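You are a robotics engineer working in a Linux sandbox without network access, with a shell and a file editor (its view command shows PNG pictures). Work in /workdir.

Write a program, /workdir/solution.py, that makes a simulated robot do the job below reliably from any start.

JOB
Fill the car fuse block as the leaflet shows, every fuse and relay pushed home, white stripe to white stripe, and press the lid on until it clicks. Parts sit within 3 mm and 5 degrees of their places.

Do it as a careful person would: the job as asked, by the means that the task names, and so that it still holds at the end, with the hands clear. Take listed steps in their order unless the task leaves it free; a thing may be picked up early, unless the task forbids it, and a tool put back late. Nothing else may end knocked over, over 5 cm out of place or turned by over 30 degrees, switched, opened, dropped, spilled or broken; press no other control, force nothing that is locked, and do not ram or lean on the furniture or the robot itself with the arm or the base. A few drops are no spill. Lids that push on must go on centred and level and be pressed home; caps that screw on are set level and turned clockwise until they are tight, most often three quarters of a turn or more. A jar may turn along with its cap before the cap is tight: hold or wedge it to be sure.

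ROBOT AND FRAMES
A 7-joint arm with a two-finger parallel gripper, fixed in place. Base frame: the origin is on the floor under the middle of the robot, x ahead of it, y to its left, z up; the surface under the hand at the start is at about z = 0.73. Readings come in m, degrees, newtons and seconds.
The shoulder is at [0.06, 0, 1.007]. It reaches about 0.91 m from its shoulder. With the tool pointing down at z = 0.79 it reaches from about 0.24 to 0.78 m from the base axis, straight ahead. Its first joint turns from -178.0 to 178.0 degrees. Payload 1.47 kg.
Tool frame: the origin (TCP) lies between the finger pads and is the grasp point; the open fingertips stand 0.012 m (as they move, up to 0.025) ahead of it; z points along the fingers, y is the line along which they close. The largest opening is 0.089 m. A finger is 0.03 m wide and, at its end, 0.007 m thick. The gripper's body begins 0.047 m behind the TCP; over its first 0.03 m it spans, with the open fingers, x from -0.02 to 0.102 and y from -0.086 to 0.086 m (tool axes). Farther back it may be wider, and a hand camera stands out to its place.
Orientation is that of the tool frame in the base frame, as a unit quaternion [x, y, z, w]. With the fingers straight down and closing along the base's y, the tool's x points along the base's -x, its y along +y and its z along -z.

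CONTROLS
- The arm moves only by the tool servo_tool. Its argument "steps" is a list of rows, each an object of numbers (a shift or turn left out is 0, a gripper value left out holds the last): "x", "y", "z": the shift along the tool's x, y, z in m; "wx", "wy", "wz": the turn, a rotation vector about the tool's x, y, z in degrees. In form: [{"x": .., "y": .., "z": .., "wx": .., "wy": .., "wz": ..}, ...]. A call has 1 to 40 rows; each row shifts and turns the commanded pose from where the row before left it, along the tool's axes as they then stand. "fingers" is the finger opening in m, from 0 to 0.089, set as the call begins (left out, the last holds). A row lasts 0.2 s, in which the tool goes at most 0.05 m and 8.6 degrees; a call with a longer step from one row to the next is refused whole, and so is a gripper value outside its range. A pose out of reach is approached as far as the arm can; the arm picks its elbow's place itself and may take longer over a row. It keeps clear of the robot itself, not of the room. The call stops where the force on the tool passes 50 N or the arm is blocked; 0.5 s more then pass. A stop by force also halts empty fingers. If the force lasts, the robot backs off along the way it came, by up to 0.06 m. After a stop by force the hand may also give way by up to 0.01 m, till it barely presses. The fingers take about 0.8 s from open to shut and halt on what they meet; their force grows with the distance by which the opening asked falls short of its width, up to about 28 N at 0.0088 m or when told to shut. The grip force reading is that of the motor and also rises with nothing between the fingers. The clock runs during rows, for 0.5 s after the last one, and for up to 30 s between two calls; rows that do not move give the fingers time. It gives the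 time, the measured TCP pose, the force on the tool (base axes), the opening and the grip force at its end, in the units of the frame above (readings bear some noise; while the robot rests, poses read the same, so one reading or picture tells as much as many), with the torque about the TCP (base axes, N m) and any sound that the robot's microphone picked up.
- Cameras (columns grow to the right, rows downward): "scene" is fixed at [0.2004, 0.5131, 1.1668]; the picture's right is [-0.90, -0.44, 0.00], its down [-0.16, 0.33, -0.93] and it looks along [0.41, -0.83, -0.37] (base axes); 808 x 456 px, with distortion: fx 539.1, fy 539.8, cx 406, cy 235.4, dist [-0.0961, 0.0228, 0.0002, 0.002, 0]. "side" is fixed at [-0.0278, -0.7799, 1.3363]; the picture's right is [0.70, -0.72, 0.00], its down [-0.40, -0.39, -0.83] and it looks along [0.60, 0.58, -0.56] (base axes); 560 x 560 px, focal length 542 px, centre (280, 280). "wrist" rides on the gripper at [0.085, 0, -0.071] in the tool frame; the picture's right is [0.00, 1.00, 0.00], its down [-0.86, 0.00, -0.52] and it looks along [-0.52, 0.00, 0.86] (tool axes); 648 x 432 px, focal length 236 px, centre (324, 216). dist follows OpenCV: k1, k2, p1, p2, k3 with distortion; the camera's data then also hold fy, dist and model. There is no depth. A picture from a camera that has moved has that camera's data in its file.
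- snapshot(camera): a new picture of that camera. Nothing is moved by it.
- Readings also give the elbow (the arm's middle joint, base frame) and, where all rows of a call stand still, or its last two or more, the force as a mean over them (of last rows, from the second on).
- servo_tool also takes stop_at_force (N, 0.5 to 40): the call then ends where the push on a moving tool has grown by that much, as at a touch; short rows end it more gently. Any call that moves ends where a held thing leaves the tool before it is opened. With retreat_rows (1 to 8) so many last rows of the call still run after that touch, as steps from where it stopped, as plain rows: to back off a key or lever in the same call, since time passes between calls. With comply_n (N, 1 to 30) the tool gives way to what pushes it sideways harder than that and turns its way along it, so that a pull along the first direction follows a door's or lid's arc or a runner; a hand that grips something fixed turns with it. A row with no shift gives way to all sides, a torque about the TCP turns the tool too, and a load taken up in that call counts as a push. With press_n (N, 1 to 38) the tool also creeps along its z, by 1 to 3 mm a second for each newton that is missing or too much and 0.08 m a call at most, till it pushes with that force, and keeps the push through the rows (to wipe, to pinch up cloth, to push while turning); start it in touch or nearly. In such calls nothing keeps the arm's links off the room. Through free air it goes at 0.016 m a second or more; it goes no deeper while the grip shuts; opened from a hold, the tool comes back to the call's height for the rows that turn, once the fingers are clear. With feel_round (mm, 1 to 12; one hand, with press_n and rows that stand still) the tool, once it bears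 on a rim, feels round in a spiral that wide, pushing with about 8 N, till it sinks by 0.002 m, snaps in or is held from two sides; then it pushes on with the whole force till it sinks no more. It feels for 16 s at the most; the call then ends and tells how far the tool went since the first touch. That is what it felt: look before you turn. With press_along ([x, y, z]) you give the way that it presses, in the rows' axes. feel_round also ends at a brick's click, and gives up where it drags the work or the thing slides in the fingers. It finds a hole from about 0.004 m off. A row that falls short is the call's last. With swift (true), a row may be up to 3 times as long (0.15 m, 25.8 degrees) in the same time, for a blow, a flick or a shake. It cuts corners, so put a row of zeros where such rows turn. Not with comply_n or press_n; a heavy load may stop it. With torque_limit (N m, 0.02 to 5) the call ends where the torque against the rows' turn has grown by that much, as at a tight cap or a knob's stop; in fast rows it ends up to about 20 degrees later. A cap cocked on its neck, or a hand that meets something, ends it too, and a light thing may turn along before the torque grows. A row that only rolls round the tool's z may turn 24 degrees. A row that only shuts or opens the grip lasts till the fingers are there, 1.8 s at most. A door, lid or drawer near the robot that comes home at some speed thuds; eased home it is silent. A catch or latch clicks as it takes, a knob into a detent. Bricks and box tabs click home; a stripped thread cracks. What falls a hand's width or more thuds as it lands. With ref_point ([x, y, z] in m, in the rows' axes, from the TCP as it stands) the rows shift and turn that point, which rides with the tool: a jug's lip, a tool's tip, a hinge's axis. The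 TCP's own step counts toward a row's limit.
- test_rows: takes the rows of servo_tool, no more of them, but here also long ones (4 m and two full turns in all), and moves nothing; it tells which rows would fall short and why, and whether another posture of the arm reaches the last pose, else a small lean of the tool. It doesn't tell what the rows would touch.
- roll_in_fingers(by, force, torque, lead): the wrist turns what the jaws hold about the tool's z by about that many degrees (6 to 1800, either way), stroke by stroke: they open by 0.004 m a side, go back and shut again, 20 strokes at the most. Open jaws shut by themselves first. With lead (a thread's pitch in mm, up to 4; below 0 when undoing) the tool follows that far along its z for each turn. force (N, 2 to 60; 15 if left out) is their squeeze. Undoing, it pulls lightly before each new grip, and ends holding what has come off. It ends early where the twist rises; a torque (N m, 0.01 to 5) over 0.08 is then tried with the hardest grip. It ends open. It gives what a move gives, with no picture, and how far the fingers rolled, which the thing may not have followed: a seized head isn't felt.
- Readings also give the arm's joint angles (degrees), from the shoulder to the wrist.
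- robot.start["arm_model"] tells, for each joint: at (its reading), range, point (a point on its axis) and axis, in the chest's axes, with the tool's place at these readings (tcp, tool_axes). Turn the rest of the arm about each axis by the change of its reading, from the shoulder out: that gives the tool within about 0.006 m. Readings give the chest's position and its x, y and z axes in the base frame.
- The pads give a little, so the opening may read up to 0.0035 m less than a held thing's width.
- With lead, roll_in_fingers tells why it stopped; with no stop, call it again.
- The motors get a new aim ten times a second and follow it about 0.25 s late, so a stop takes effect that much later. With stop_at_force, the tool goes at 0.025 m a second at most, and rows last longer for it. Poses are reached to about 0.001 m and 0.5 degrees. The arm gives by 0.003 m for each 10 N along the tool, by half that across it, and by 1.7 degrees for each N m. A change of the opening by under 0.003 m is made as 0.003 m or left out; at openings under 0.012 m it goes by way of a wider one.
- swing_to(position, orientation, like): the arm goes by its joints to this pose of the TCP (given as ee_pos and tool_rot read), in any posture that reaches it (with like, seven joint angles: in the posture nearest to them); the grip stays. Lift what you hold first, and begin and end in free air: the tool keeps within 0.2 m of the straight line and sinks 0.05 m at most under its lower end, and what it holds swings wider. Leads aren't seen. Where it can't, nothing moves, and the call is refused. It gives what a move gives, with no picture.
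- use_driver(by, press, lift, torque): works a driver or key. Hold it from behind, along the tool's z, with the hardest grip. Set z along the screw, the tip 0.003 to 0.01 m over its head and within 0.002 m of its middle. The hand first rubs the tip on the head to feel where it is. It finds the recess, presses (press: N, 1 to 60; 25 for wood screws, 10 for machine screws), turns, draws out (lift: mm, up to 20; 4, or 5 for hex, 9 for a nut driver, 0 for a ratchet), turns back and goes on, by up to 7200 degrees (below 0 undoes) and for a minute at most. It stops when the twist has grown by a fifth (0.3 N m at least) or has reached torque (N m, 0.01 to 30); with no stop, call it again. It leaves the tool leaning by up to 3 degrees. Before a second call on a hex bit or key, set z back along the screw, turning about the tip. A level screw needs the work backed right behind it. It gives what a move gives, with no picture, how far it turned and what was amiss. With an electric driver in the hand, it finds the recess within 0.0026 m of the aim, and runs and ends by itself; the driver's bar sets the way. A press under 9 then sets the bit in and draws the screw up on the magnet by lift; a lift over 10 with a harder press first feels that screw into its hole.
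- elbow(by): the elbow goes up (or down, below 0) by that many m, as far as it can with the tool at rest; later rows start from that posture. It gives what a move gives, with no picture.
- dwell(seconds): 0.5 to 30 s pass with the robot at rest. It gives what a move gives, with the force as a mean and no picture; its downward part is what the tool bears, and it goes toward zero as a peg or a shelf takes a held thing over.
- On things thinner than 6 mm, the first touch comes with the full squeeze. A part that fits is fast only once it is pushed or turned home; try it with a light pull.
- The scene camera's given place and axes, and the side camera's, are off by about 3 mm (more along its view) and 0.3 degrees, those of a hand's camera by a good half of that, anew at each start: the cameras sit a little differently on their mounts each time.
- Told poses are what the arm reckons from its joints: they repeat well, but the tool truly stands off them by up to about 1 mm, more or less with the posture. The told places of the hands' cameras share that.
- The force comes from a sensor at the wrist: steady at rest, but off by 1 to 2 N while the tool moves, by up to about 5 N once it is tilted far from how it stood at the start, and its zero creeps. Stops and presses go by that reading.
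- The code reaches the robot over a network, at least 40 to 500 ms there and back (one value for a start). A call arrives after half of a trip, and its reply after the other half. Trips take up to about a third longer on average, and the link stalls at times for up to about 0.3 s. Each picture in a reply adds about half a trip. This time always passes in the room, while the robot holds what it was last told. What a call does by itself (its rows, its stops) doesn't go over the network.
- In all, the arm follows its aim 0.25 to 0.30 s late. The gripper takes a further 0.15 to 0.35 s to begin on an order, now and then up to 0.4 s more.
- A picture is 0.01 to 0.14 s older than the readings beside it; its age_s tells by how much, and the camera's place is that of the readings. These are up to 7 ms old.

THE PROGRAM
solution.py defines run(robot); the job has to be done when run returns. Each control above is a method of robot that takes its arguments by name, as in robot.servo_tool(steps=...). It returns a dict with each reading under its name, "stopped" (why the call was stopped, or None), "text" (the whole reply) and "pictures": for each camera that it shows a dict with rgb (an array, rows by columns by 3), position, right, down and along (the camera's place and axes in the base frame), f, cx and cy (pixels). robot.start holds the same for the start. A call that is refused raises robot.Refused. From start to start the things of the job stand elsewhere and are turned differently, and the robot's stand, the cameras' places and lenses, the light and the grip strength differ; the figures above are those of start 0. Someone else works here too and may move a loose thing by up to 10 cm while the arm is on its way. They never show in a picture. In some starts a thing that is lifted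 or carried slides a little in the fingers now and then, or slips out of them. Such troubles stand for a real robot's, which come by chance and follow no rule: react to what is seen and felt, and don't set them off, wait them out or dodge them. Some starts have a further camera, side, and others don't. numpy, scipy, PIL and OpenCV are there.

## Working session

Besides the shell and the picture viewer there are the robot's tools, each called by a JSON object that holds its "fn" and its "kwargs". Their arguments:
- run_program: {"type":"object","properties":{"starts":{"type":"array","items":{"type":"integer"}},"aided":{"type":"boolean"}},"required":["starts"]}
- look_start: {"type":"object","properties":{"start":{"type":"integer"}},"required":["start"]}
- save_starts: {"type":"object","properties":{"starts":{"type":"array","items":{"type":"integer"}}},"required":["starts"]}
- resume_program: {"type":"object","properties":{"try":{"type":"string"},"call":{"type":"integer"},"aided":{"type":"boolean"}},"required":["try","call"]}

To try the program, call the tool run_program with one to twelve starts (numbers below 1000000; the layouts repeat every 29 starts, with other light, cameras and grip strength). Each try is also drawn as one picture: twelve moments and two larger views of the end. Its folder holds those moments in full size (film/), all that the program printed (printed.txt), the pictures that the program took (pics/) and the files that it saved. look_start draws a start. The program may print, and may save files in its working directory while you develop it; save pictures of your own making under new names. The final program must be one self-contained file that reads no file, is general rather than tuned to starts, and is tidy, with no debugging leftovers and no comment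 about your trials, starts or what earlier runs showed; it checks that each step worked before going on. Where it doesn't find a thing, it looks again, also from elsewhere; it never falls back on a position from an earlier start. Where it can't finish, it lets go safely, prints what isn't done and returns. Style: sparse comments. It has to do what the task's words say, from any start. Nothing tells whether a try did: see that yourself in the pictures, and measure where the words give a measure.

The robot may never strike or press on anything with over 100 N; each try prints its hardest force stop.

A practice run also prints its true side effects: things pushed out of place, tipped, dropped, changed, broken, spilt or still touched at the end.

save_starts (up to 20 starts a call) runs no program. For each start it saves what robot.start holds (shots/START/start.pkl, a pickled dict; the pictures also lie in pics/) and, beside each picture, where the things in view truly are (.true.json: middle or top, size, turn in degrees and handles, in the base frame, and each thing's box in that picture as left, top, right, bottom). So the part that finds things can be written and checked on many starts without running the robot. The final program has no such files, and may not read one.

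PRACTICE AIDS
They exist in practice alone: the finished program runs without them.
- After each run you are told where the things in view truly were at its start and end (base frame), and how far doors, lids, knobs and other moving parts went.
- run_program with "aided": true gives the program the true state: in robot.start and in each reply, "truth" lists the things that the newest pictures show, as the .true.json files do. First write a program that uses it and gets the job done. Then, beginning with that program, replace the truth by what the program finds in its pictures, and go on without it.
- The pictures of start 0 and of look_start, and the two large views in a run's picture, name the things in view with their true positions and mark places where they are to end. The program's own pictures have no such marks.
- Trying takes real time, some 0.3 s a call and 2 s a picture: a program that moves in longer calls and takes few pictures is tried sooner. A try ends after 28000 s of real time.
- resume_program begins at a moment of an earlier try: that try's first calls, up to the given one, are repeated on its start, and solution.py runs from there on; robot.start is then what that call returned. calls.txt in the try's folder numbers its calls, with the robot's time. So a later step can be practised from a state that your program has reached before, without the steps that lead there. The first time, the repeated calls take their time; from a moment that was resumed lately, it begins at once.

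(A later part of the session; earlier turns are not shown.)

```bash
cd /workdir && tmp/L 052_start29 550 584 200; echo ...; tmp/L 052_start29 735 830 200
```

```text
MOVE slot 1.76 <orange [441.9 -17.2 733.3] t87 y-33> lean 57,-30 w29 g0.44 -> [522.5 -46.4 753.5]
 804.3 travel<approach {f: 0.0889} [429.9 -35.1 851.3] F [-0.8 0.6 1.8] w 88.4 [ -41 0 7 150 72 61 -146]
 pic 72 look<approach
 810.4 lower<take {sf: 3, f: 0.0352} [430.6 -34.9 755.7] F [-1.2 0.3 2.2] w 35.6 stopped in row 16 
 short -1.4
 811.2 take<perform [430.7 -34.7 757. ] F [-0.7 0.7 1.5] w 35.6 
 812.4 fingers<take {f: 0.0} [430.6 -34.7 757.1] F [-0.9 0.9 1.7] w 29.1 
 814.2 take<perform [429.7 -34.1 802.4] F [-0.6 0.4 1.5] w 29.1 
 818.6 travel<carry [544.6 -46.5 813.2] F [-1.5 0.6 0.3] w 29.1 [-3 38 0 88 -1 83 -3]
 pic 73 look<carry
 held <orange [521.6 -46.4 791.6] t0 y-90> [('orange', [0.522, -0.047, 0.792], -90.0, 1, [0.774, 0.809])]
 820.8 lower<enter {sf: 3} [545.1 -46.4 799.7] F [-1.2 0.7 -0.2] w 29.1 
 short 0.0
 pic 74 look<enter
 held <orange [522. -46.5 778.1] t0 y-90> [('orange', [0.523, -0.047, 0.778], -90.0, 1, [0.761, 0.795])]
 821.8 enter<perform [545.2 -46.5 799.7] F [-1.4 0.5 0.2] w 29.1 
 824.4 lower<enter {sf: 3} [546. -46.5 780.1] F [-1.4 0.7 0.4] w 29.1 stopped in row 9 
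 short -0.3
 825.9 fingers<release {f: 0.0352} [546. -46.4 780.1] F [-1.3 0.6 0.2] w 35.2 
 827.7 withdraw<release [545.3 -46.5 853.1] F [-1.4 0.8 -0.3] w 35.2 
MOVE seat 0.11 <orange [522.5 -46.4 758.1] t0 y-90> lean 0,0 w9 g0.06 -> [ 594.5 -309.7 770. ]
 832.1 travel<approach {f: 0.0889} [521.8 -46.1 849. ] F [-0.9 -0.2 0.3] w 88.4 [ 7 8 -13 127 2 43 82]
 pic 75 look<approach
 unsighted <orange [522.5 -46.4 758.1] t0 y-90> pic 75
SNAG things have moved
 833.8 withdraw<recover [521.5 -45.9 869.3] F [-1.3 -0.1 0.2] w 88.4 
 835.9 travel<face {f: 0.0889} [512.4 -61.8 839.5] F [-1.3 -0.2 -0.3] w 88.4 [ 11 11 -16 125 -7 48 121]
 pic 76 look<look_round
 840.4 travel<face {f: 0.0889} [541. -47.7 838.9] F [-1.3 -0.4 0.3] w 88.4 [ -1 8 -3 133 0 28 0]
 pic 77 look<look_round
 844.9 travel<face {f: 0.0889} [516.1 -28.4 839.4] F [-1. 0.1 0.4] w 88.4 [ -15 11 8 125 9 48 -122]
 pic 78 look<look_round
RECOUNT [522.5 -46.4 764.3] old [<orange [522.5 -46.4 758.1] t0 y-90>] new [<orange [522.8 -46.1 770.5] t180 y-91>] missing []
MOVE rest 2.94 <blue [731.5 -14.6 736.4] t100 y65> lean 1,10 w29 g0.26 -> [625.8 130.6 734. ]
 862.5 travel<approach {f: 0.0889} [743.9 -19.7 838.3] F [-1.1 -0.5 0.1] w 88.4 [ 6 53 -13 59 10 68 19]
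...
 1079.0 bear<push_home [ 674.3 -337.7 816.1] F [-2.9 0.1 3.1] w 0.0 
 1080.4 withdraw<push_home [ 674.3 -338.1 848.8] F [-1.2 -0.4 0. ] w 0.0 
MOVE rest 3.60 <orange [522.8 -46.1 770.5] t180 y-91> lean -30,60 w29 g0.44 -> [ 300. -495. 734.]
 1092.6 travel<approach {f: 0.0889} [545.3 -47.6 854. ] F [-1.4 0.5 0. ] w 88.8 [ 10 36 -20 85 7 89 -10]
 pic 95 look<approach
 1097.0 lower<take {sf: 3, f: 0.0352} [545.7 -48.8 780.1] F [-1.4 0.2 0.6] w 35.6 
 short 0.0
 1098.4 fingers<take {f: 0.0} [545.9 -49. 781.2] F [-1.4 0.2 0.5] w 29.1 
 1100.0 comes_free<take [546.1 -49.3 785. ] F [-1.3 0.5 -0.2] w 29.1 
 1101.6 comes_free<take [545.8 -49.3 789.9] F [-1.4 0.4 0. ] w 29.1 
 1103.4 comes_free<take [545.9 -49.5 795.7] F [-1.4 0.2 0.1] w 29.1 
 1104.4 take<perform [545.2 -49.3 804.8] F [-1.8 0.2 -0.3] w 29.1 
 1109.8 travel<carry [ 298.2 -499.2 802. ] F [-1. 0.5 1.2] w 29.1 [ -77 47 -10 89 60 86 -141]
 1110.9 travel<carry [ 298.5 -498.7 852.1] F [-0.7 0.1 1.3] w 29.1 [ -77 41 -10 90 58 88 -138]
 1112.1 swing<travel [ 295.9 -497. 851.9] F [-1.4 0.5 1.3] w 29.1 [ -89 40 5 91 50 82 -135]
 1113.3 travel<carry [ 295.9 -497. 851.8] F [-1.3 0.2 1.3] w 29.1 [ -89 40 5 91 51 82 -135]
 pic 96 look<carry
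 held <orange [ 303.8 -492.9 828.6] t90 y-63> [('orange', [0.316, -0.487, 0.83], -63.0, 90, [0.825, 0.834])]
 1119.2 lower<perform {sf: 3} [ 296.1 -497.4 756.5] F [-1.1 0.4 1.7] w 29.1 stopped in row 15 
 short -0.3
 1120.4 fingers<release {f: 0.0352} [ 296.1 -497.4 756.5] F [-0.9 0.2 1.3] w 35.2 
 1122.2 withdraw<release [ 295.4 -496.9 849.4] F [-0.7 0.2 1.3] w 35.2 
MOVE slot 2.03 <orange [ 304.1 -492.9 734. ] t90 y-63> lean 40,-50 w29 g0.51 -> [ 578.2 -106.6 753.5]
 test 32 (row 23: joint 7 at its end ; short by 0.001 m and 7.0 degrees; another posture 
 1130.8 travel<approach {f: 0.0889} [ 320.3 -484.3 852.9] F [-1.6 0.3 -0.1] w 88.4 [ -6 42 -50 101 -9 57 107]
 pic 97 look<approach
 1136.6 lower<take {sf: 3, f: 0.0352} [ 321.3 -483.5 758.4] F [-1.6 0.6 0. ] w 35.2 stopped in row 16 
 short -1.7
 1137.4 take<perform [ 320.9 -483.4 759.4] F [-1.8 0.2 -0.3] w 35.2 
 1138.8 fingers<take {f: 0.0} [ 321. -483.3 760.4] F [-1.6 0.3 -0.1] w 29.1 
 1140.6 take<perform [ 320.8 -483.1 805.3] F [-1.5 0.2 -0.6] w 29.1 
 1144.9 travel<carry [ 552.4 -105.6 811.3] F [-1.1 -0.2 0.4] w 29.1 [-35 26 13 150 -19 -44 174]
 pic 98 look<carry
 held <orange [ 578.7 -105.6 793.2] t0 y-90> [('orange', [0.58, -0.106, 0.805], -90.0, 177, [0.788, 0.823])]
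 1147.1 lower<enter {sf: 3} [ 552.6 -106.3 796.4] F [-1.1 0.1 0.2] w 29.1 
 short 0.0
 pic 99 look<enter
 held <orange [ 578.8 -106. 778. ] t0 y-90> [('orange', [0.58, -0.107, 0.79], -90.0, 177, [0.773, 0.808])]
 1148.1 enter<perform [ 553.1 -106.8 796.6] F [-1.3 -0.1 0.5] w 29.1 
 1150.8 lower<enter {sf: 3} [ 553. -106.8 777.4] F [-1.5 -0.2 1.3] w 29.1 stopped in row 9 
 short 0.6
 1152.0 fingers<release {f: 0.0352} [ 553.1 -106.6 777.4] F [-1.2 -0. 0.8] w 35.2 
 1153.8 withdraw<release [ 552.6 -106.4 861.6] F [-1.1 0.4 0.4] w 35.2 
MOVE seat 0.11 <orange [ 578.2 -106.6 758.1] t0 y-90> lean 0,0 w9 g0.06 -> [ 594.5 -309.7 770. ]
 1158.8 travel<approach {f: 0.0889} [ 579.2 -106.2 848.4] F [-1. -0.3 -0.2] w 88.8 [-61 32 56 110 -32 54 100]
 pic 100 look<approach
 1162.8 lower<take {sf: 3, f: 0.0149} [ 580.5 -106. 784.9] F [-0.9 0. 0.4] w 14.9 
 short 0.0
 1164.0 fingers<take {f: 0.0} [ 580.5 -106. 785. ] F [-0.9 -0.2 0.3] w 6.8 
 1165.6 comes_free<take [ 580.3 -105.9 788.6] F [-0.7 -0.5 0.2] w 6.8 
 1167.2 comes_free<take [ 579.9 -105.7 794.2] F [-0.9 -0.5 -0. ] w 6.8 
 1169.0 comes_free<take [ 580.2 -105.9 799.8] F [-1.3 -0.2 -0.1] w 6.8 
 1170.0 take<perform [ 579.8 -105.7 819. ] F [-0.9 -0.3 0.3] w 6.8 
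 1173.4 travel<carry [ 594.6 -309. 858. ] F [-1. -0.7 0.1] w 6.8 [-70 51 59 84 -45 70 14]
 pic 101 look<carry
 held <orange [ 594.6 -308.9 831.7] t0 y-20> [('orange', [0.594, -0.31, 0.844], -20.0, 180, [0.827, 0.861])]
 1176.5 lower<enter {sf: 3} [ 595.6 -309.4 821.5] F [-0.8 -0.2 0.4] w 6.8 
 short 0.0
 pic 102 look<enter
 held <orange [ 595.4 -309.1 795.1] t0 y-20> [('orange', [0.595, -0.31, 0.808], -20.0, 180, [0.791, 0.825])]
 1177.5 enter<perform [ 595.6 -309.5 821.7] F [-0.7 -0.5 0. ] w 6.8 
 1180.4 lower<enter {sf: 3} [ 595.1 -309.7 801.1] F [-0.8 -0.4 0.7] w 6.8 stopped in row 9 
 short 0.2
 1181.4 bear<enter [ 595.1 -309.8 801.2] F [-0.9 -0.3 5.8] w 6.8 
 1182.4 bear<enter [ 594.9 -309.6 801.3] F [ 0.3 -2.2 10.5] w 6.8 
 1183.4 bear<enter [ 594.8 -309.6 801.2] F [-1.3 -1.3 17.7] w 6.8 
 1184.2 bear<enter [ 594.8 -309.5 801.3] F [-0.2 -1.1 18.8] w 6.8 
 1185.0 bear<enter [ 594.8 -309.5 801.2] F [-1.4 -0.8 21.9] w 6.8 
 1186.2 bear<enter [ 595.7 -309.2 801.1] F [-0.8 -0.3 0.4] w 6.8 
 1187.4 fingers<release {f: 0.0149} [ 595.7 -309.3 801.1] F [-0.8 -0.3 0.2] w 14.9 
 1189.1 withdraw<release [ 595.8 -308.5 849.8] F [-1.3 -0.1 0.1] w 14.9 
 1191.3 travel<push_home {f: 0.0889} [ 595.5 -308.9 849.6] F [-0.9 -0.4 0.3] w 88.8 [-70 51 58 84 -45 69 14]
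 1192.9 fingers<push_home {f: 0.0} [ 595.5 -308.9 849.5] F [-0.9 -0.3 0.2] w 0.0 
 1194.8 lower<push_home {sf: 3} [ 596.1 -309.9 828.3] F [-1.4 -0.2 1.3] w 0.0 stopped in row 6 
 short 12.5
 1195.8 bear<push_home [ 596.1 -308.9 828.4] F [-0.9 -1.3 5.7] w 0.0 
 1196.9 bear<push_home [ 595.9 -309.1 828.2] F [-0.7 -1.6 10.8] w 0.0 
 1197.9 bear<push_home [ 595.8 -309. 828.1] F [-2.2 -0.7 16.6] w 0.0 
 1198.9 bear<push_home [ 595.7 -309. 828. ] F [ 0.3 -1.1 20.7] w 0.0 
 1199.9 bear<push_home [ 595.7 -308.9 828. ] F [-1.8 -1.3 27.1] w 0.0 
 1200.9 bear<push_home [ 595.6 -308.9 827.9] F [-2.6 -0.1 34.5] w 0.0 
 1201.9 bear<push_home [ 595.4 -308.9 827.6] F [-0.6 -1.8 38.8] w 0.0 
 1202.9 bear<push_home [ 595.4 -309. 827.5] F [-2. -0.9 44.7] w 0.0 
 1204.5 bear<push_home [ 596.6 -308. 828.4] F [-1. -0.4 2.7] w 0.0 
 1205.9 withdraw<push_home [ 596.2 -308. 849.2] F [-1.2 -0.3 -0.1] w 0.0 
SNAG the part does not click home
 1207.3 withdraw<recover [ 596.7 -307.9 869.7] F [-0.8 -0.2 0. ] w 0.0 
 1211.7 travel<face {f: 0.0889} [ 589.2 -324.5 851.2] F [-1. -0.3 -0.2] w 88.4 [-57 42 39 85 -39 64 107]
 pic 103 look<look_round
 1216.2 travel<face {f: 0.0889} [ 615.4 -307.8 839.4] F [-0.7 -0.4 0.2] w 88.4 [-75 53 61 91 -50 56 -2]
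 pic 104 look<look_round
 1220.6 travel<face {f: 0.0889} [ 589.2 -291.2 839.4] F [-0.6 -0.1 0.5] w 88.4 [ -72 66 73 76 -54 85 -117]
 pic 105 look<look_round
RECOUNT [ 596. -309.2 829.3] old [<orange [ 595.1 -309.7 774.5] t1 y-19>] new [<orange [ 597.3 -309.3 773.8] t0 y-20>] missing []
MOVE seat 0.11 <orange [ 597.3 -309.3 773.8] t0 y-20> lean 0,0 w9 g0.06 -> [ 594.5 -309.7 770. ]
 1228.0 travel<approach {f: 0.0889} [ 598.6 -308. 837.4] F [-0.8 -0.2 0.3] w 88.4 [-69 52 56 84 -45 67 15]
```

```bash
cd /workdir && cat src/e_find.py && cat tmp/crops.py tmp/load.py
```

```text
# ---------------------------------------------------------------- finding things

def lattice(centre, radius, step, heights):
    """Points (heights, y, x, 3) on a level grid."""
    side = np.arange(-round(radius / step), round(radius / step) + 1) * step
    z, y, x = np.meshgrid(heights, centre[1] + side, centre[0] + side, indexing="ij")
    return np.stack([x, y, z], -1)


SHUFFLES = pose(lattice((0, 0), 0.012, 0.006, [0]).reshape(-1, 3))


def vote(views, colour, points, doubt):
    """How well the pictures that see each point agree on a colour there."""
    total, count = 0, doubt
    for view in views:
        seen = view.sees(points)
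        total = total + seen * sample(view.seeking(colour).share, view.project(points)[0])
        count = count + seen
    return np.float32(total / count)


def seen_part(views, shape, poses):
    points = apply_all(poses, shape.edges[::3, :3])
    return np.max([view.sees(points) for view in views], 0).mean(-1)


def find_large(views, shape, centre, radius, table):
    """The best level pose of the block, board or lid, and how well its edges agree."""
    step, half = 0.005, 30
    plan = np.full((2 * half + 1,) * 2, TABLE)
    cells = lattice((0, 0), half * step, step, [0])[0, ..., :2]
    heights = {}
    for b, material in sorted(shape.pieces, key=lambda piece: piece[0][1, 2]):
        if material not in (OTHER, WHITE):
            plan[((cells >= b[0, :2]) & (cells <= b[1, :2])).all(-1)], heights[material] = material, b[1, 2]
    near = ndimage.binary_dilation(plan != TABLE, iterations=6)
    masks = [(plan == m, near & (plan != m)) for m in heights]
    stamp = np.float32(np.dstack([inside / inside.sum() - 0.7 * outside / outside.sum() for inside, outside in masks]))
    grid = lattice(centre, radius + half * step, step, [table])[0]
    maps = np.dstack([vote(views, m, grid + z * Z, 0.1) for m, z in heights.items()])
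    yaws = np.arange(0, 360, 6)
    stamps = (cv2.warpAffine(stamp, cv2.getRotationMatrix2D((half, half), -float(yaw), 1), plan.shape) for yaw in yaws)
    match = np.array([cv2.matchTemplate(maps, each, cv2.TM_CCORR) for each in stamps])
    peaks = np.argwhere(match == ndimage.maximum_filter(match, 7, mode="wrap"))
    peaks = peaks[np.argsort(-match[tuple(peaks.T)])[:6]]
    poses = np.array([pose(grid[i + half, j + half], rot(Z, yaws[k])) @ pose([x, y, 0])
                      for k, i, j in peaks for x, y in itertools.product((-0.008, 0, 0.008), repeat=2)])
    poses, score = fit(views, shape.edges[::2], poses, (7, 5, 4, 3, 2), FLAT)
    likeness = np.repeat(match[tuple(peaks.T)] / (match.max() + 1e-9), 9).clip(0)
    score *= np.sqrt(seen_part(views, shape, poses) * likeness)
    best, score = fit(views, shape.edges, poses[[score.argmax()]], (3, 2, 1.5, 1.5), FLAT)
    return Thing(shape, best[0]), score[0] * seen_part(views, shape, best)[0]


CUBE_TURNS = Rotation.create_group("O").as_matrix().round()
ALIKE = {FUSE: [np.eye(3), rot(X, 180), rot(Y, 90), rot(Y, -90)], RELAY: CUBE_TURNS}
JOGS = pose(r=[rot(unit(axis), 14) for axis in itertools.product((0, -1, 1), repeat=3)])
SPREAD = {FUSE: [rot(Z, a) @ rot(X, b) @ rot(Y, c) for b, step in ((90, 360), (55, 60), (25, 45))
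                 for a in range(0, 360, step) for c in range(0, 180, 30)]
          + [rot(Z, a) @ rot(Y, c) for a in range(0, 180, 30) for c in range(0, 180, 45)],
          RELAY: [rot(Z, a) @ rot(X, b) for b, end in ((0, 90), (30, 360)) for a in range(0, end, 15 + b)]}


def shape_of(colour):
    return RELAY if colour <= PURPLE else FUSE


def close_ups(views, point, colour, others):
    near = [t for t in others if np.linalg.norm(t.middle - point) < (0.25 if t.colour == OTHER else 0.11)]
    return [cut.behind(near).seeking(colour) for view in views if (cut := view.around(point, 0.034))]


def compare(cuts, part):
    """How much better the pictures are explained with the part, how much of it has its colour, and its pixels."""
    gain, agree, area = 0, 0, 1
    for cut in cuts:
        drawn = cut.behind([part])
        own = drawn.depth < cut.depth
        cell, label, before = cut.cell[own], drawn.label[own], cut.label[own]
        gain += (EVIDENCE[label, cell] - EVIDENCE[before, cell]).sum()
        agree += (EVIDENCE[part.colour, cell[label == part.colour]] > -1.3).sum()
        area += (label == part.colour).sum()
    return gain, agree / area, area


def edge_score(views, thing):
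    """The share of a thing's visible edges that the pictures show where they should be."""
    found = [match_edges(view.behind([thing]), thing.shape.edges, thing.pose[None], 1.5)[3:] for view in views]
    offset, strength = map(np.concatenate, zip(*found))
    return strength @ np.exp(-offset ** 2 / 2) / (len(offset) + 5)


def credit(cuts, part):
    gain, agree, area = compare(cuts, part)
    return edge_score(cuts, part) * min(1, agree / 0.7) * np.clip(gain / area / 0.7, 0, 1) * min(1, area / 300)


def striped(views, part):
    """A relay's pose, turned to the side of its top on which the pictures show the stripe."""
    if part.shape is not RELAY:
        return part.pose
    poses = part.pose @ pose(r=rot(Z, (0, 90, 180, 270)))
    lines = np.array([[(x, y, 25) for x in range(-8, 9, 2)] for y in (9, 10.5, 12, 3, 5)]) * MM
    points = apply_all(poses, lines.reshape(-1, 3)).reshape(4, *lines.shape)
    score = np.array([0.01, 0, 0, 0])
    for view in views:
        facing = unit(view.camera[:3, 3] - points.mean((0, 1, 2))) @ part.pose[:3, 2]
        if facing > 0.15 and view.sees(points).mean() > 0.9:
            light = np.median(np.log(sample(view.rgb, view.project(points)[0])[..., 1] + 10), -1)
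            score += (facing - 0.1) * (np.median(light[:, :3], 1) - light[:, 3:].mean(1))
    return poses[score.argmax()]


def plausible(part, others, ground):
    """Whether a part rests on something, with its body inside nothing and its blades no deeper than a slot."""
    (body, blades), over = clearance(*solids([part]), others), ground.over(part)
    return min(body, blades, over) < 0.005 and min(body, over) > -0.004 and (blades > -0.005 or over > 0.005)


def fit_part(cuts, point, colour, others, ground):
    """The best pose of a fuse or relay near a point, in any attitude."""
    shape = shape_of(colour)
    about = pose(shape.middle)
    outline = shape.edges[shape.edges[:, 15] == OUTLINE]
    poses, score = fit(cuts, outline, pose(point, SPREAD[shape]) @ inv(about), (9, 7, 5, 4, 3, 2, 2))
    best = max(poses[np.argsort(-score)[:8]], key=lambda t: compare(cuts, Thing(shape, t, colour))[0])
    for changes in (pose(r=ALIKE[shape]), JOGS):
        poses, score = fit(cuts, shape.edges, best @ about @ changes @ inv(about), (4, 3, 2, 2, 1.5, 1.5))
        gain = np.array([compare(cuts, Thing(shape, t, colour))[0] for t in poses])
        score += [0.3 * plausible(Thing(shape, t), others, ground) for t in poses]
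        best = poses[np.argmax(gain / np.abs(gain).max().clip(1) + score)]
    return Thing(shape, striped(cuts, Thing(shape, best)), colour)


def true_colour(cuts, part):
    rivals = [Thing(part.shape, part.pose, colour) for colour in NAMES if shape_of(colour) is part.shape]
    return max(rivals, key=lambda rival: compare(cuts, rival)[0]).colour


def laid_flat(part, z):
    """The part as it would lie on the table, on the board's floor and on its rails; a fuse's cap props it up."""
    up = np.abs(part.pose[2, :3]).argmax()
    normal = part.pose[:3, up] * np.sign(part.pose[2, up])
    axis = unit(np.cross(normal, Z))
    turn, height = rot(axis, turn_between(axis, normal, Z)) @ part.pose[:3, :3], np.ptp(part.shape.body[:, up]) / 2
    if part.shape is FUSE and up == 1:
        turn, height = rot(np.cross(turn[:, 2], Z), 2.5) @ turn, 0.004
    return [part.moved(pose(np.r_[part.middle[:2], z + level * MM + height], turn) @ pose(-part.shape.middle))
            for level in (0, BOARD_FLOOR, BOARD_TOP)]


def find_parts(views, wanted, known, centre, radius, ground):
    """Seeks parts of the wanted colours among what the known things leave unexplained."""
    grid = lattice(centre, radius, 0.005, ground.z + np.arange(0.003, 0.08, 0.005))
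    drawn = [view.behind(known) for view in views]
    seen = np.array([view.sees(grid) for view in drawn])
    pixels = [np.float32(view.project(grid)[0]) for view in drawn]
    found, open_air = [], ground.room(grid) > 0
    for colour in sorted(set(wanted), reverse=True):
        shares = (view.behind(found).seeking(colour).share for view in drawn)
        votes = sum(sample(share, uv) * each for share, uv, each in zip(shares, pixels, seen)) / (seen.sum(0) + 1)
        votes = ndimage.gaussian_filter(votes, 0.8 if shape_of(colour) is FUSE else 1.4, mode="nearest")
        votes = (votes - ndimage.grey_opening(votes, (1, 13, 13))) * open_air
        for _ in range(wanted.count(colour) + 2):
            point = grid[np.unravel_index(votes.argmax(), votes.shape)]
            if votes.max() < 0.25 or sum(part.colour == colour for part in found) == wanted.count(colour):
                break
            votes[np.linalg.norm(grid - point, axis=-1) < 0.02] = 0
            if cuts := close_ups(views, point, colour, known + found):
                part = fit_part(cuts, point, colour, known + found, ground)
                if (credit(cuts, part) > 0.4 and true_colour(cuts, part) == colour
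                        and plausible(part, known + found, ground)):
                    flat = (t for t in laid_flat(part, ground.z) if alike(t.pose, part.pose, 0.002, 5))
                    found.append(next(flat, part))
    return found


def find_perched_lid(views, known, centre, z):
    """The lid where it rests on other things, found by its handle; or None."""
    drawn, about = [view.behind(known).seeking(HANDLE) for view in views], pose(LID.middle)
    grid = lattice(centre, 0.14, 0.005, z + np.arange(0.04, 0.135, 0.005))
    votes = ndimage.gaussian_filter(vote(drawn, HANDLE, grid, 1), 1)
    turns = [rot(Z, a) @ rot(X, b) @ rot(Y, c) for a in range(0, 180, 20) for b in (-30, 0, 30) for c in (-20, 0, 20)]
    jogs = about @ pose(r=[rot(X, a) @ rot(Y, b) for a in range(-12, 13, 6) for b in (-4, 0, 4)]) @ inv(about)
    handle = np.array(box_edges(LID.body, 4, OUTLINE))
    for _ in range(8):
        point = grid[np.unravel_index(votes.argmax(), votes.shape)]
        votes[np.linalg.norm(grid - point, axis=-1) < 0.03] = 0
        poses, score = fit(drawn, handle, pose(point, turns) @ inv(about), (9, 7, 5, 4, 3, 2, 2))
        poses, score = fit(views, LID.edges, poses[np.argmax(score * (poses[:, 2, 2] > 0.6))] @ jogs, (6, 4, 3, 2, 1.5))
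        if score.max() > 0.25:
            poses, score = fit(views, LID.edges, poses[score.argmax()] @ SHUFFLES, (6, 4, 3, 2, 1.5))
        if score.max() > 0.38:
            return Thing(LID, poses[score.argmax()])
    return None


class Ground:
    """Where the table is bare, and how far out it stays clear of tall things such as the leaflet."""

    def __init__(self, kin, views, known, z):
        self.kin, self.z = kin, z
        radii = np.arange(0.25, 1.15, 0.01)
        grid = kin.place(np.arange(-180, 181)[:, None], radii, z)
        views = [view.behind(known) for view in views]
        seen = np.any([view.sees(grid) for view in views], 0)
        wood = ndimage.binary_opening(sum(view.sees(grid) * sample(
            np.float32(EVIDENCE[TABLE][view.cell] > -1) - 0.4, view.project(grid)[0]) for view in views) > 0)
        points = grid.reshape(-1, 3)
        taken = clearance(pose(points), 0 * points, known, 0.03).reshape(seen.shape) < 0.03
        foreign = ndimage.binary_opening(~wood & ~taken, np.ones((7, 9))) & seen & (np.cumsum(wood, 1) > 12)
        foreign = ndimage.binary_opening(foreign, np.ones((4, 3)))
        self.horizon = ndimage.minimum_filter1d(np.where(foreign, radii, 9).min(1), 3)
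        self.bare = grid[ndimage.binary_erosion(ndimage.binary_closing(wood, iterations=3), iterations=6)]

    def room(self, points):
        bearing, radius = self.kin.polar(points)
        return np.maximum(self.horizon[np.rint(bearing + 180).astype(int)] - radius, points[..., 2] - self.z - 0.29)

    def over(self, thing):
        return apply(thing.pose, thing.shape.corners)[:, 2].min() - self.z
# crops.py run x,y,z(mm) radius(mm) pics...
exec(open('/workdir/tmp/load.py').read())
R=Run(sys.argv[1]); p=np.array(eval(sys.argv[2]))*MM; r=float(sys.argv[3])*MM; I=[]
for n in map(int,sys.argv[4:]):
    c=R.view(n).around(p,r)
    if c: im=wires(c,[],3,.7); cv2.putText(im,str(n),(5,25),0,.8,(0,0,255),2); I.append(im)
    print(n,[(t['name'].split()[0],t['centre'],t['yaw'],t['tilt']) for t in R.P[n-1]['truth'] or [] if np.linalg.norm(np.array(t['centre'])[:2]-p[:2])<r*.8])
tile(I,4,(320,280))
import glob,pickle,sys,time
sys.path.insert(0,'/workdir/tmp')
for _f in sorted(glob.glob('/workdir/src/*.py')): exec(compile(open(_f).read(),_f,'exec'))
np.set_printoptions(precision=2,suppress=True,linewidth=220)
SETS=sorted(int(f.split('/s')[-1][:-4]) for f in glob.glob('/workdir/data/s*.pkl'))
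def data(s): return pickle.load(open(f'/workdir/data/s{s}.pkl','rb'))
def load(s):
    o=data(s); eye=Eye([o['start']['pictures']['wrist'],o['high0'],o['high1']])
    return o,eye,{n:eye.develop(o[n],WIDE) for n in o if n!='start'}
def wires(v,things,k=3,gamma=1,col=(255,255,0)):
    out=cv2.resize(np.clip(255*(np.clip(v.rgb[...,::-1],0,255)/255)**gamma,0,255).astype(np.uint8),None,fx=k,fy=k,interpolation=cv2.INTER_CUBIC)
    for th in things:
      for b,m in th.shape.pieces:
        t=th.pose; c=v.project(apply(t,corners(b)))[0]; eye=apply(inv(t),v.camera[:3,3]); C=corners(b)
        for i in range(8):
            for ax,j in enumerate((4,2,1)):
                if i&j: continue
                vis=any((eye[a]>b[1,a] and C[i,a]==b[1,a]) or (eye[a]<b[0,a] and C[i,a]==b[0,a]) for a in range(3) if a!=ax)
                if vis: cv2.line(out,tuple(np.rint((c[i]+.5)*k-.5).astype(int)),tuple(np.rint((c[i|j]+.5)*k-.5).astype(int)),(0,0,255) if m==WHITE else (255,0,255) if m==METAL else col,1)
    return out
def tile(I,n,size=None,name='tmp/m.png'):
    if size: I=[cv2.resize(i,None,fx=min(size[0]/i.shape[1],size[1]/i.shape[0]),fy=min(size[0]/i.shape[1],size[1]/i.shape[0]),interpolation=cv2.INTER_AREA) for i in I]
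    h=max(i.shape[0] for i in I); w=max(i.shape[1] for i in I)
    out=np.zeros((h*-(-len(I)//n),w*n,3),np.uint8)
    for j,i in enumerate(I): out[j//n*h:j//n*h+i.shape[0],j%n*w:j%n*w+i.shape[1]]=i
    cv2.imwrite('/workdir/'+name,out)
def truths(o):
    L=[]
    for n in o:
        for t in (o[n]['truth'] or []):
            if not any(u['name']==t['name'] and np.linalg.norm(np.subtract(u['centre'],t['centre']))<.008 for u in L): L.append(t)
    return L
def bboxc(th):
    c=th.shape.corners; return apply(th.pose,(c.min(0)+c.max(0))/2)
def tilt(t): return np.degrees(np.arccos(np.clip(t[2,2],-1,1)))
def yaw(t): return np.degrees(np.arctan2(t[1,0],t[0,0]))
def scene(s):
    big,parts,kd,hor,bare=pickle.load(open('/workdir/tmp/scenes.pkl','rb'))[s]; kin=Kinematics.__new__(Kinematics); kin.__dict__=kd
    g=Ground.__new__(Ground); g.kin,g.z,g.horizon,g.bare=kin,.73,hor,bare
    return kin,g,[Thing(sh,t) for sh,t in zip((FUSE_BLOCK,BOARD,LID),big)],[Thing(shape_of(c),p,c) for c,p in parts]
class Run:
    """pictures of a dev run; pic(n) 1-based as in log"""
    def __init__(s,name):
        s.dir='/workdir/'+('data/' if name[0]>'9' else 'runs/')+name; s.P=pickle.load(open(s.dir+'/pics.pkl','rb'))
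        s.files=sorted((f for f in glob.glob(s.dir+'/pics/*_wrist.png') if not f.endswith('/000_wrist.png')),key=lambda f:int(f.split('/')[-1].split('_')[0]))
        s.eye=Eye([s.pic(i) for i in (1,2,3)])
    def pic(s,n): return dict(s.P[n-1],rgb=cv2.imread(s.files[n-1])[...,::-1].copy())
    def view(s,n): return s.eye.develop(s.pic(n),s.P[n-1]['w'])
    def tool(s,n): return told_camera(s.P[n-1])@inv(TOLD_MOUNT)
```

```bash
cd /workdir && python tmp/crops.py 052_start29 0.5225,-0.0464,0.762 0.04 75 76 77 78 && cp tmp/m.png tmp/m1.png && python tmp/crops.py 052_start29 0.596,-0.309,0.785 0.04 103 104 105 && cp tmp/m.png tmp/m2.png
```

```text
75 []
76 []
77 []
78 []Traceback (most recent call last):
  File "/workdir/tmp/crops.py", line 8, in <module>
    tile(I,4,(320,280))
    ~~~~^^^^^^^^^^^^^^^
  File "<string>", line 23, in tile
ValueError: max() iterable argument is empty
```

```bash
cd /workdir && python tmp/crops.py 052_start29 522.5,-46.4,762 40 75 76 77 78 && cp tmp/m.png tmp/m1.png && python tmp/crops.py 052_start29 596,-309,785 40 103 104 105 106 && python -c "
import cv2,numpy as np
a=cv2.imread('tmp/m1.png');b=cv2.imread('tmp/m.png');w=max(a.shape[1],b.shape[1])
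cv2.imwrite('tmp/m.png',np.vstack([np.pad(i,((0,0),(0,w-i.shape[1]),(0,0))) for i in (a,b)]))"
```

```text
75 [('orange', [0.523, -0.047, 0.758], -90.0, 0)]
76 [('orange', [0.523, -0.047, 0.758], -90.0, 0)]
77 [('orange', [0.523, -0.047, 0.758], -90.0, 0)]
78 [('orange', [0.523, -0.047, 0.758], -90.0, 0)]
103 [('red', [0.606, -0.279, 0.775], -19.0, 1), ('orange', [0.597, -0.311, 0.787], -20.0, 180)]
104 [('red', [0.606, -0.279, 0.775], -19.0, 1), ('orange', [0.597, -0.311, 0.787], -20.0, 180)]
105 [('red', [0.606, -0.279, 0.775], -19.0, 1), ('orange', [0.597, -0.311, 0.787], -20.0, 180)]
106 [('red', [0.606, -0.279, 0.775], -19.0, 1), ('orange', [0.597, -0.311, 0.787], -20.0, 180)]
```

View /workdir/tmp/m.png

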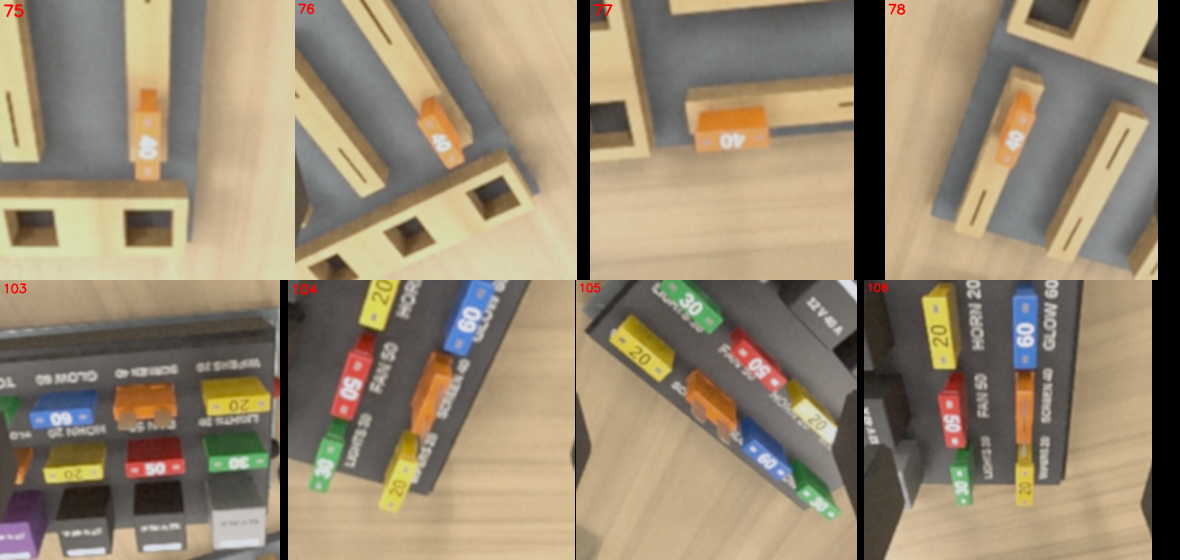

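```bash
cd /workdir && cat src/c_shapes.py src/d_view.py
```

```text
# ---------------------------------------------------------------- colours

(TABLE, RAIL, BASE, BLOCK, TINT, HANDLE, METAL, WHITE,
 GREY, BLACK, PURPLE, GREEN, RED, YELLOW, ORANGE, BLUE, OTHER, BODY) = range(18)
NAMES = dict(zip(range(GREY, OTHER), "grey black purple green red yellow orange blue".split()))
COLOURS = np.float32([
    (184, 154, 113), (205, 166, 109), (70, 75, 76), (64, 62, 63), (122, 110, 86), (127, 128, 124), (150, 142, 130),
    (228, 222, 216), (155, 152, 153), (46, 44, 44), (110, 68, 137), (44, 146, 61), (197, 35, 28), (227, 185, 16),
    (228, 113, 18), (38, 90, 184)])
GLOSS = (12, 12, 22, 35, 10, 25, 130, 20, 30, 22, 30, 50, 50, 50, 50, 50)
CELLS = (80, 60, 27)


def colour_cell(rgb):
    r, g, b = np.moveaxis(np.log(rgb + 12), -1, 0)
    axes = (np.arcsinh((r - g - 0.08) / 0.15) / 0.08 + 38, np.arcsinh((b - g + 0.1) / 0.25) / 0.09 + 36,
            (r + g + b - 7.5) / 0.36)
    return np.ravel_multi_index([a.astype(int) for a in axes], CELLS, "clip").astype(np.int32)


def colour_odds(n=80000):
    """How likely each colour cell is for each material, under shade, warm bounce light, glare and grain."""
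    rng = np.random.default_rng(0)
    odds = []
    for material, (colour, gloss) in enumerate(zip(COLOURS, GLOSS)):
        shaded = rng.random((n, 1)) < (0.1 if material in (TINT, HANDLE) else 0.4)
        darkest = {RAIL: 0.15, BASE: 0.15, GREY: 0.47}.get(material, 0.35)
        light = np.where(shaded, rng.uniform(darkest, 1, (n, 1)), rng.normal(1, 0.12, (n, 1)))
        warm = 1 + rng.random((n, 1)) * (1.1 - light).clip(material == METAL, 1) * [0.25, 0, -0.35]
        glare = rng.exponential(gloss, (n, 1)) * (rng.random((n, 1)) < 0.5) * [1.03, 1, 0.98]
        rgb = np.hypot(colour * light * warm, glare).clip(0, 252) * rng.normal(1, [0.012, 0.005, 0.025], (n, 3))
        cells = colour_cell((rgb + rng.normal(0, 1.2, (n, 3))).clip(0))
        odds.append(ndimage.gaussian_filter(np.bincount(cells, minlength=np.prod(CELLS)).reshape(CELLS) / n, 0.8))
    stray = ndimage.gaussian_filter(np.mean(odds, 0), 3) + 1e-6
    odds = [each + 0.1 * ndimage.gaussian_filter(each, (3, 3, 1.5)) + 0.02 * stray for each in odds]
    return np.float32(odds + [stray]).reshape(OTHER + 1, -1)


ODDS = colour_odds()
EVIDENCE = np.log(ODDS / (ODDS + ODDS[OTHER]))


# ---------------------------------------------------------------- shapes (sizes in mm)

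OUTLINE, PLAIN, LIGHT, DARK = range(4)


def box(*spans):
    """Low and high corner in m; a single number is a half width."""
    return np.array([(-s, s) if np.isscalar(s) else sorted(s) for s in spans]).T * MM


def corners(b):
    return np.array(list(itertools.product(*b.T)))


def edge_points(a, b, step, out, faces, kind):
    """Rows of point, tangent, outward direction, the two faces' normals and the kind of edge."""
    n = max(1, round(np.linalg.norm(b - a) / (step * MM)))
    return [np.r_[a + (b - a) * (i + 0.5) / n, unit(b - a), out, faces[0], faces[1], kind] for i in range(n)]


def box_edges(b, step, kind=PLAIN):
    rows = []
    for i, s, t in itertools.product(range(3), (0, 1), (0, 1)):
        j, k = (i + 1) % 3, (i + 2) % 3
        ends = b.copy()
        ends[:, j], ends[:, k] = b[s, j], b[t, k]
        faces = np.eye(3)[j] * (2 * s - 1), np.eye(3)[k] * (2 * t - 1)
        rows += edge_points(*ends, step, faces[0] + faces[1], faces, kind)
    return rows


def mark_edges(x, y, half_x, half_y, z, step, kind):
    """Edges of a rectangle on a face that looks along z."""
    rows = []
    for out, along, far, half in ((X, Y, half_x, half_y), (Y, X, half_y, half_x)):
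        for side in (out, -out):
            mid = (np.array([x, y, z]) + side * far) * MM
            rows += edge_points(mid - along * half * MM, mid + along * half * MM, step, side, (Z, Z), kind)
    return rows


def blade_edges(b):
    thin = np.argmin(b[1] - b[0])
    return [row for row in box_edges(b, 5) if row[3 + thin] == 0 and row[2] < -MM]


class Shape:
    def __init__(self, pieces, edges, solids=None):
        self.pieces = pieces
        self.edges = np.array(edges)
        self.solids = np.array([b for b, _ in pieces] if solids is None else solids)
        self.body = self.solids[0]
        self.middle = self.body.mean(0)
        self.corners = np.vstack([corners(b) for b, _ in pieces])


FUSE_BLADES = [box((x - 4, x + 4), 0.4, (-12.4, 0)) for x in (-8.2, 8.2)]
FUSE = Shape([(box(14.6, 3.7, (0, 18.1)), BODY), (box(14.6, 4.3, (18.1, 21.6)), BODY)]
             + [(b, METAL) for b in FUSE_BLADES],
             box_edges(box(14.5, 3.8, (0.1, 21.5)), 5.5, OUTLINE) + sum(map(blade_edges, FUSE_BLADES), []),
             [box(14.6, 4.45, (0, 21.6)), box(12.2, 0.5, (-12.7, 0))])

RELAY_PINS = [(0, 8.4, 3.15, 0.4), (8.4, 0, 0.4, 3.15), (-8.4, 0, 0.4, 3.15), (0, -8, 0.4, 3.15)]
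RELAY_BLADES = [box((x - a, x + a), (y - b, y + b), (-11.5, 0)) for x, y, a, b in RELAY_PINS]
RELAY = Shape([(box(14, 14, (0, 25)), BODY), (box(11, (8.5, 12.5), (24, 25.05)), WHITE)]
              + [(b, METAL) for b in RELAY_BLADES],
              box_edges(box(13.8, 13.8, (0.2, 24.8)), 6.5, OUTLINE) + sum(map(blade_edges, RELAY_BLADES), [])
              + mark_edges(0, 10.5, 11, 2, 25, 5, LIGHT),
              [box(14, 14, (0, 25)), box(9, (-11, 9), (-12, 0))])

COLUMNS = (-63, -21, 21, 63)
RELAY_ROW, FUSE_ROWS, BLOCK_TOP, LEDGE = 36.9, (-4.1, -37.2), 40, 33
FUSE_BLOCK = Shape(
    [(box(85, 59, (0, BLOCK_TOP)), BLOCK), (box(89, 63, (0, LEDGE)), BLOCK), (box(100, 68, (0, 4)), OTHER),
     (box((-99, -85), (-8, 43), (0, 27)), OTHER)]
    + [(box((x - 10, x + 10), (52.5, 56.5), (39, 40.05)), WHITE) for x in COLUMNS],
    mark_edges(0, 0, 85, 59, BLOCK_TOP, 8, PLAIN)
    + sum((mark_edges(x, 54.5, 10.2, 2.1, BLOCK_TOP, 3, LIGHT) for x in COLUMNS), [])
    + sum((mark_edges(x + dx, y, 5.6, 2.1, BLOCK_TOP, 5, LIGHT)
           for x in COLUMNS for y in FUSE_ROWS for dx in (-8.2, 8.2)), [])
    + sum((mark_edges(x + dx, RELAY_ROW + dy, a + 1.6, b + 1.6, BLOCK_TOP, 5, LIGHT)
           for x in COLUMNS for dx, dy, a, b in RELAY_PINS), []),
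    [box(89, 63, (0, BLOCK_TOP)), box(100, 68, (0, 6)), box((-100, -85), (-8, 43), (0, 27))])

LID_TOP, HANDLE_TOP = 38, 56
LID = Shape([(box(25, 6, (LID_TOP, HANDLE_TOP)), HANDLE), (box(89.5, 63.5, (0, LID_TOP)), TINT)],
            box_edges(box(89.5, 63.5, (0, LID_TOP)), 8, DARK) + mark_edges(0, 0, 25, 6, HANDLE_TOP, 2.5, PLAIN))

RAILS, SLOTS, HOLE = (-84, -28, 28, 84), (-4, 56), -62
RAISED = BOARD_FLOOR, BOARD_TOP = 9, 24
BOARD_PIECES = ([(box(85, 107, (0, BOARD_FLOOR)), BASE)]
                + [(box((-24, 76), (y - 8.5, y + 8.5), RAISED), RAIL) for y in RAILS]
                + [(box(x, 102, RAISED), RAIL) for x in ((-80, -73.5), (-50.5, -44))]
                + [(box((-80, -44), y, RAISED), RAIL)
                   for y in ((-102, -95.5), (-72.5, -39.5), (-16.5, 16.5), (39.5, 72.5), (95.5, 102))])
BOARD = Shape(
    BOARD_PIECES,
    box_edges(box(85, 107, (0, BOARD_FLOOR)), 12, DARK) + mark_edges(HOLE, 0, 18, 102, BOARD_TOP, 10, LIGHT)
    + sum((mark_edges(26, y, 50, 8.5, BOARD_TOP, 9, LIGHT) + mark_edges(HOLE, y, 11.6, 11.6, BOARD_TOP, 8, DARK)
           for y in RAILS), [])
    + sum((mark_edges(x, y, 12.6, 1.1, BOARD_TOP, 9, DARK) for x in SLOTS for y in RAILS), []),
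    [box(85, 107, (0, 8))] + [b for b, _ in BOARD_PIECES[1:]])


class Thing:
    def __init__(self, shape, at, colour=OTHER):
        self.shape, self.pose, self.colour, self.trusted = shape, at, colour, False

    @property
    def middle(self):
        return apply(self.pose, self.shape.middle)

    def moved(self, to):
        return Thing(self.shape, to, self.colour)


# ---------------------------------------------------------------- pictures

CAMERA_AXES = rot(Y, -31.16) @ rot(Z, 90)
MOUNT = pose([0.085, 0, -0.071], CAMERA_AXES)
TOLD_MOUNT = pose([0.08654, -0.00098, -0.07104], CAMERA_AXES)
WIDE = 0.0889


def fingertip(width):
    """How far the fingertips stand ahead of the TCP at an opening."""
    return np.sqrt(0.055 ** 2 - (width / 2 - 0.009) ** 2) - 0.03


def finger_boxes(width, steps):
    """Boxes of both fingers from steps of half width, span outward, and span back from the tip."""
    half, tip = width / 2 / MM, fingertip(width) / MM
    return [box(x, (s * (half + c), s * (half + d)), (tip - a, tip - b)) for x, c, d, a, b in steps for s in (1, -1)]


def hand_outline(width):
    boxes = finger_boxes(width, [(15.5, -0.4, 8.6, 0.5, 41), (9, 0, 15, 9, 44), (13, 5, 23, 38, 80), (9, 9, 34, 48, 80),
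                                 (9, 9, 50, 58, 90)])
    return Shape([(b, OTHER) for b in boxes + [box((-20, 30), 55, (-47, -70))]], [])


def told_camera(picture):
    axes = np.array([picture["right"], picture["down"], picture["along"]]).T
    return pose(picture["position"], Rotation.from_matrix(axes).as_matrix())


class Eye:
    """The wrist camera, balanced on the table's colour and placed by how it sees the open fingers."""

    def __init__(self, pictures):
        some = np.vstack([p["rgb"][:380:3, ::3].reshape(-1, 3) for p in pictures]) + 0.5
        r, g, b = some.T
        wood = (r > 90) & (r / b > 1.35) & (r / b < 2.1) & (r / g > 1.08) & (r / g < 1.35)
        self.gain = np.float32(COLOURS[TABLE] / np.median(some[wood], 0) if wood.any() else 1)
        pads = finger_boxes(WIDE, [(14.65, 0.2, 8, 1.2, 33)])
        edges = np.array([row for b in pads for row in box_edges(b, 2, DARK) if row[2] > b[0, 2] + 1e-4])
        shifts = pose(np.array(list(itertools.product((0, -2, 2), repeat=3))) * MM)
        shifts, score = fit([self.view(p, MOUNT) for p in pictures], edges, shifts, (4, 3, 2, 1.5, 1.5), SHIFT)
        self.mount = inv(shifts[np.argmax(score - 20 * np.linalg.norm(shifts[:, :3, 3], axis=1))]) @ MOUNT

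    def view(self, picture, camera):
        rgb = cv2.GaussianBlur(picture["rgb"] * self.gain, (0, 0), 0.6)
        return View(rgb, colour_cell(rgb), camera, picture["f"], np.array([picture["cx"], picture["cy"]]) - 0.5,
                    np.full(rgb.shape[:2], 9, np.float32), np.full(rgb.shape[:2], TABLE, np.uint8))

    def develop(self, picture, width):
        tool = told_camera(picture) @ inv(TOLD_MOUNT)
        return self.view(picture, tool @ self.mount).behind([Thing(hand_outline(width), tool)])


class View:
    """A picture with its camera, and the depth and material of the known things in it."""

    def __init__(self, rgb, cell, camera, f, centre, depth, label):
        self.rgb, self.cell, self.camera, self.f, self.centre = rgb, cell, camera, f, centre
        self.depth, self.label, self.share = depth, label, None

    def project(self, points):
        p = (points - self.camera[:3, 3]) @ self.camera[:3, :3]
        return self.centre + self.f * p[..., :2] / np.maximum(p[..., 2:], 0.005), p[..., 2]

    def sees(self, points, slack=0.002):
        uv, z = self.project(points)
        h, w = self.depth.shape
        u, v = np.rint(uv[..., 0]).astype(int), np.rint(uv[..., 1]).astype(int)
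        inside = (u > 1) & (u < w - 2) & (v > 1) & (v < h - 2) & (z > 0.02)
        return inside & (z < self.depth[v.clip(0, h - 1), u.clip(0, w - 1)] + slack)

    def window(self, points):
        uv, z = self.project(points)
        size = self.depth.shape[::-1]
        low, high = np.clip(uv.min(0), 0, size).astype(int), np.clip(uv.max(0) + 2, 0, size).astype(int)
        return (low, high) if z.max() > 0.01 and (high - low).min() > 0 else None

    def around(self, point, radius):
        """The piece of the picture that shows a ball, or None."""
        window = self.window(point + corners(np.array([[-1.0] * 3, [1.0] * 3])) * radius)
        if window is None or (window[1] - window[0]).min() < 12:
            return None
        low, high = window
        cut = np.s_[low[1]:high[1], low[0]:high[0]]
        return View(self.rgb[cut].copy(), self.cell[cut], self.camera, self.f, self.centre - low,
                    self.depth[cut], self.label[cut])

    def behind(self, things):
        """The same picture with these things drawn into its depth and material."""
        depth, label = self.depth.copy(), self.label.copy()
        for thing in things:
            t = thing.pose
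            if self.window(apply(t, thing.shape.corners)) is None:
                continue
            local = (inv(t) @ self.camera).astype(np.float32)
            for b, material in thing.shape.pieces:
                window = self.window(apply(t, corners(b)))
                if window is None:
                    continue
                low, high = window
                u, v = (((np.arange(low[i], high[i]) - self.centre[i]) / self.f).astype(np.float32) for i in (0, 1))
                near, far = np.float32(0), np.float32(9)
                for row, ends in zip(local, b.T.astype(np.float32)):
                    slope = 1 / (row[0] * u + (row[1] * v + row[2])[:, None] + np.float32(1e-12))
                    a, c = (ends[0] - row[3]) * slope, (ends[1] - row[3]) * slope
                    near, far = np.maximum(near, np.minimum(a, c)), np.minimum(far, np.maximum(a, c))
                cut = np.s_[low[1]:high[1], low[0]:high[0]]
                hit = (near < far) & (near < depth[cut])
                depth[cut][hit], label[cut][hit] = near[hit], thing.colour if material == BODY else material
        return View(self.rgb, self.cell, self.camera, self.f, self.centre, depth, label)

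    def seeking(self, colour):
        """Notes for each pixel how far this colour explains it better than what is known to be there."""
        rivals = [m for m in (TABLE, RAIL, OTHER, *NAMES) if m != colour and {m, colour} != {BLACK, BLOCK}]
        rivals += [TINT] * 3 * (colour == HANDLE)
        odds = ODDS[colour][self.cell]
        self.share = odds / (odds + ODDS[self.label, self.cell] + 0.3 * ODDS[rivals].sum(0)[self.cell])
        return self


def sample(image, uv):
    flat = uv.reshape(-1, uv.shape[-2], 2).astype(np.float32)
    rows = [cv2.remap(image, flat[i:i + 30000], None, cv2.INTER_LINEAR, borderMode=cv2.BORDER_REPLICATE)
            for i in range(0, len(flat), 30000)]
    return np.concatenate(rows).reshape(uv.shape[:-1] + image.shape[2:])


def match_edges(view, edges, poses, reach):
    """Seeks each visible model edge along its normal, up to reach pixels away.

    Gives for each: the pose's index, the point, its pixels per metre of shift, the offset found, and its strength.
    """
    turn = np.swapaxes(poses[:, :3, :3], 1, 2)
    points = apply_all(poses, edges[:, :3])
    rays = edges[:, :3] - apply_all(inv(poses), view.camera[None, :3, 3])
    front = [(rays * edges[:, i:i + 3]).sum(-1) < 0 for i in (9, 12)]
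    flat = (edges[:, 9:12] == edges[:, 12:15]).all(1)
    crease = front[0] & front[1] & ~flat
    h, e = np.nonzero((front[0] | front[1]) & ~(crease & (edges[:, 15] != OUTLINE)) & view.sees(points))
    if not len(h):
        return h, np.zeros((0, 3)), np.zeros((0, 3)), np.zeros(0), np.zeros(0)
    points, kind = points[h, e], np.where(crease[h, e], PLAIN, edges[e, 15])[:, None]
    plane = np.cross(rays[h, e], edges[e, 3:6])
    plane *= np.where((plane * edges[e, 6:9]).sum(1) < 0, -1, 1)[:, None]
    plane = np.einsum("ni,nij->nj", plane, turn[h])
    normal = plane @ view.camera[:3, :2]
    length = np.linalg.norm(normal, axis=1, keepdims=True) + 1e-12
    uv, z = view.project(points)
    steps = np.arange(-np.ceil(reach) - 2, np.ceil(reach) + 3)
    line = uv[:, None] + steps[:, None] * (normal / length)[:, None]
    colour = np.sqrt(sample(view.rgb, line) + 8)
    change = colour[:, 2:] - colour[:, :-2]
    size = np.sqrt((change ** 2).sum(-1))
    rise = change.sum(-1) * 0.58
    size = np.where(kind == LIGHT, -rise, np.where(kind == DARK, rise, size))
    before, here, after = size[:, :-2], size[:, 1:-1], size[:, 2:]
    strength = np.where((here >= before) & (here >= after) & (here > 0), here ** 2 / (here ** 2 + 1), 0)
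    if view.share is not None:
        share = sample(view.share, line)
        inner, outer = share[:, :-4], share[:, 4:]
        strength *= np.where(kind == OUTLINE, 0.15 + 0.85 * inner * (1 - 0.8 * outer),
                             np.where(crease[h, e, None], 0.1 + 0.5 * inner * outer, 0.6))
    best = (strength * np.exp(-0.7 * (steps[2:-2] / reach) ** 2)).argmax(1)
    pick = np.arange(len(best)), best
    bend = np.minimum(before[pick] - 2 * here[pick] + after[pick], -1e-6)
    offset = steps[2:-2][best] + np.clip((before[pick] - after[pick]) / (2 * bend), -0.5, 0.5)
    return h, points, plane / length * (view.f / z)[:, None], offset, strength[pick]


FREE = np.eye(6)
SHIFT = FREE[:3]
LEVEL = FREE[[0, 1, 2, 5]]
FLAT = FREE[[0, 1, 5]]


def fit(views, edges, poses, reaches, freedom=FREE, hold=0.0):
    """Draws a stack of poses onto the pictures' edges; gives them with the share of edges that agree."""
    poses, n = poses.copy(), len(freedom)
    pivot = edges[:, :3].mean(0)
    size = np.linalg.norm(edges[:, :3] - pivot, axis=1).mean()
    gone = np.zeros((len(poses), n))
    for reach in reaches:
        middle = apply_all(poses, pivot[None])[:, 0]
        found = zip(*(match_edges(view, edges, poses, reach) for view in views))
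        h, points, slope, offset, strength = map(np.concatenate, found)
        rows = np.c_[slope, np.cross(points - middle[h], slope) / size] @ freedom.T * MM
        owner = sparse.csr_matrix((np.ones(len(h)), (h, np.arange(len(h)))), (len(poses), len(h)))
        left = offset
        for scale in (reach, reach / 2, reach / 4):
            weighted = rows * (strength / (1 + (left / scale) ** 2))[:, None]
            normal = (owner @ (weighted[:, :, None] * rows[:, None]).reshape(-1, n * n)).reshape(-1, n, n)
            pull = owner @ (weighted * offset[:, None]) - hold * gone
            step = np.linalg.solve(normal + (0.3 + hold) * np.eye(n), pull[..., None])[..., 0]
            left = offset - (rows * step[h]).sum(1)
        gone += step
        step = step @ freedom * MM
        poses[:, :3, :3] = Rotation.from_rotvec(step[:, 3:] / size).as_matrix() @ poses[:, :3, :3]
        poses[:, :3, 3] = middle + step[:, :3] - poses[:, :3, :3] @ pivot
    return poses, owner @ (strength * np.exp(-left ** 2 / 2)) / (owner @ np.ones(len(h)) + 5)
```

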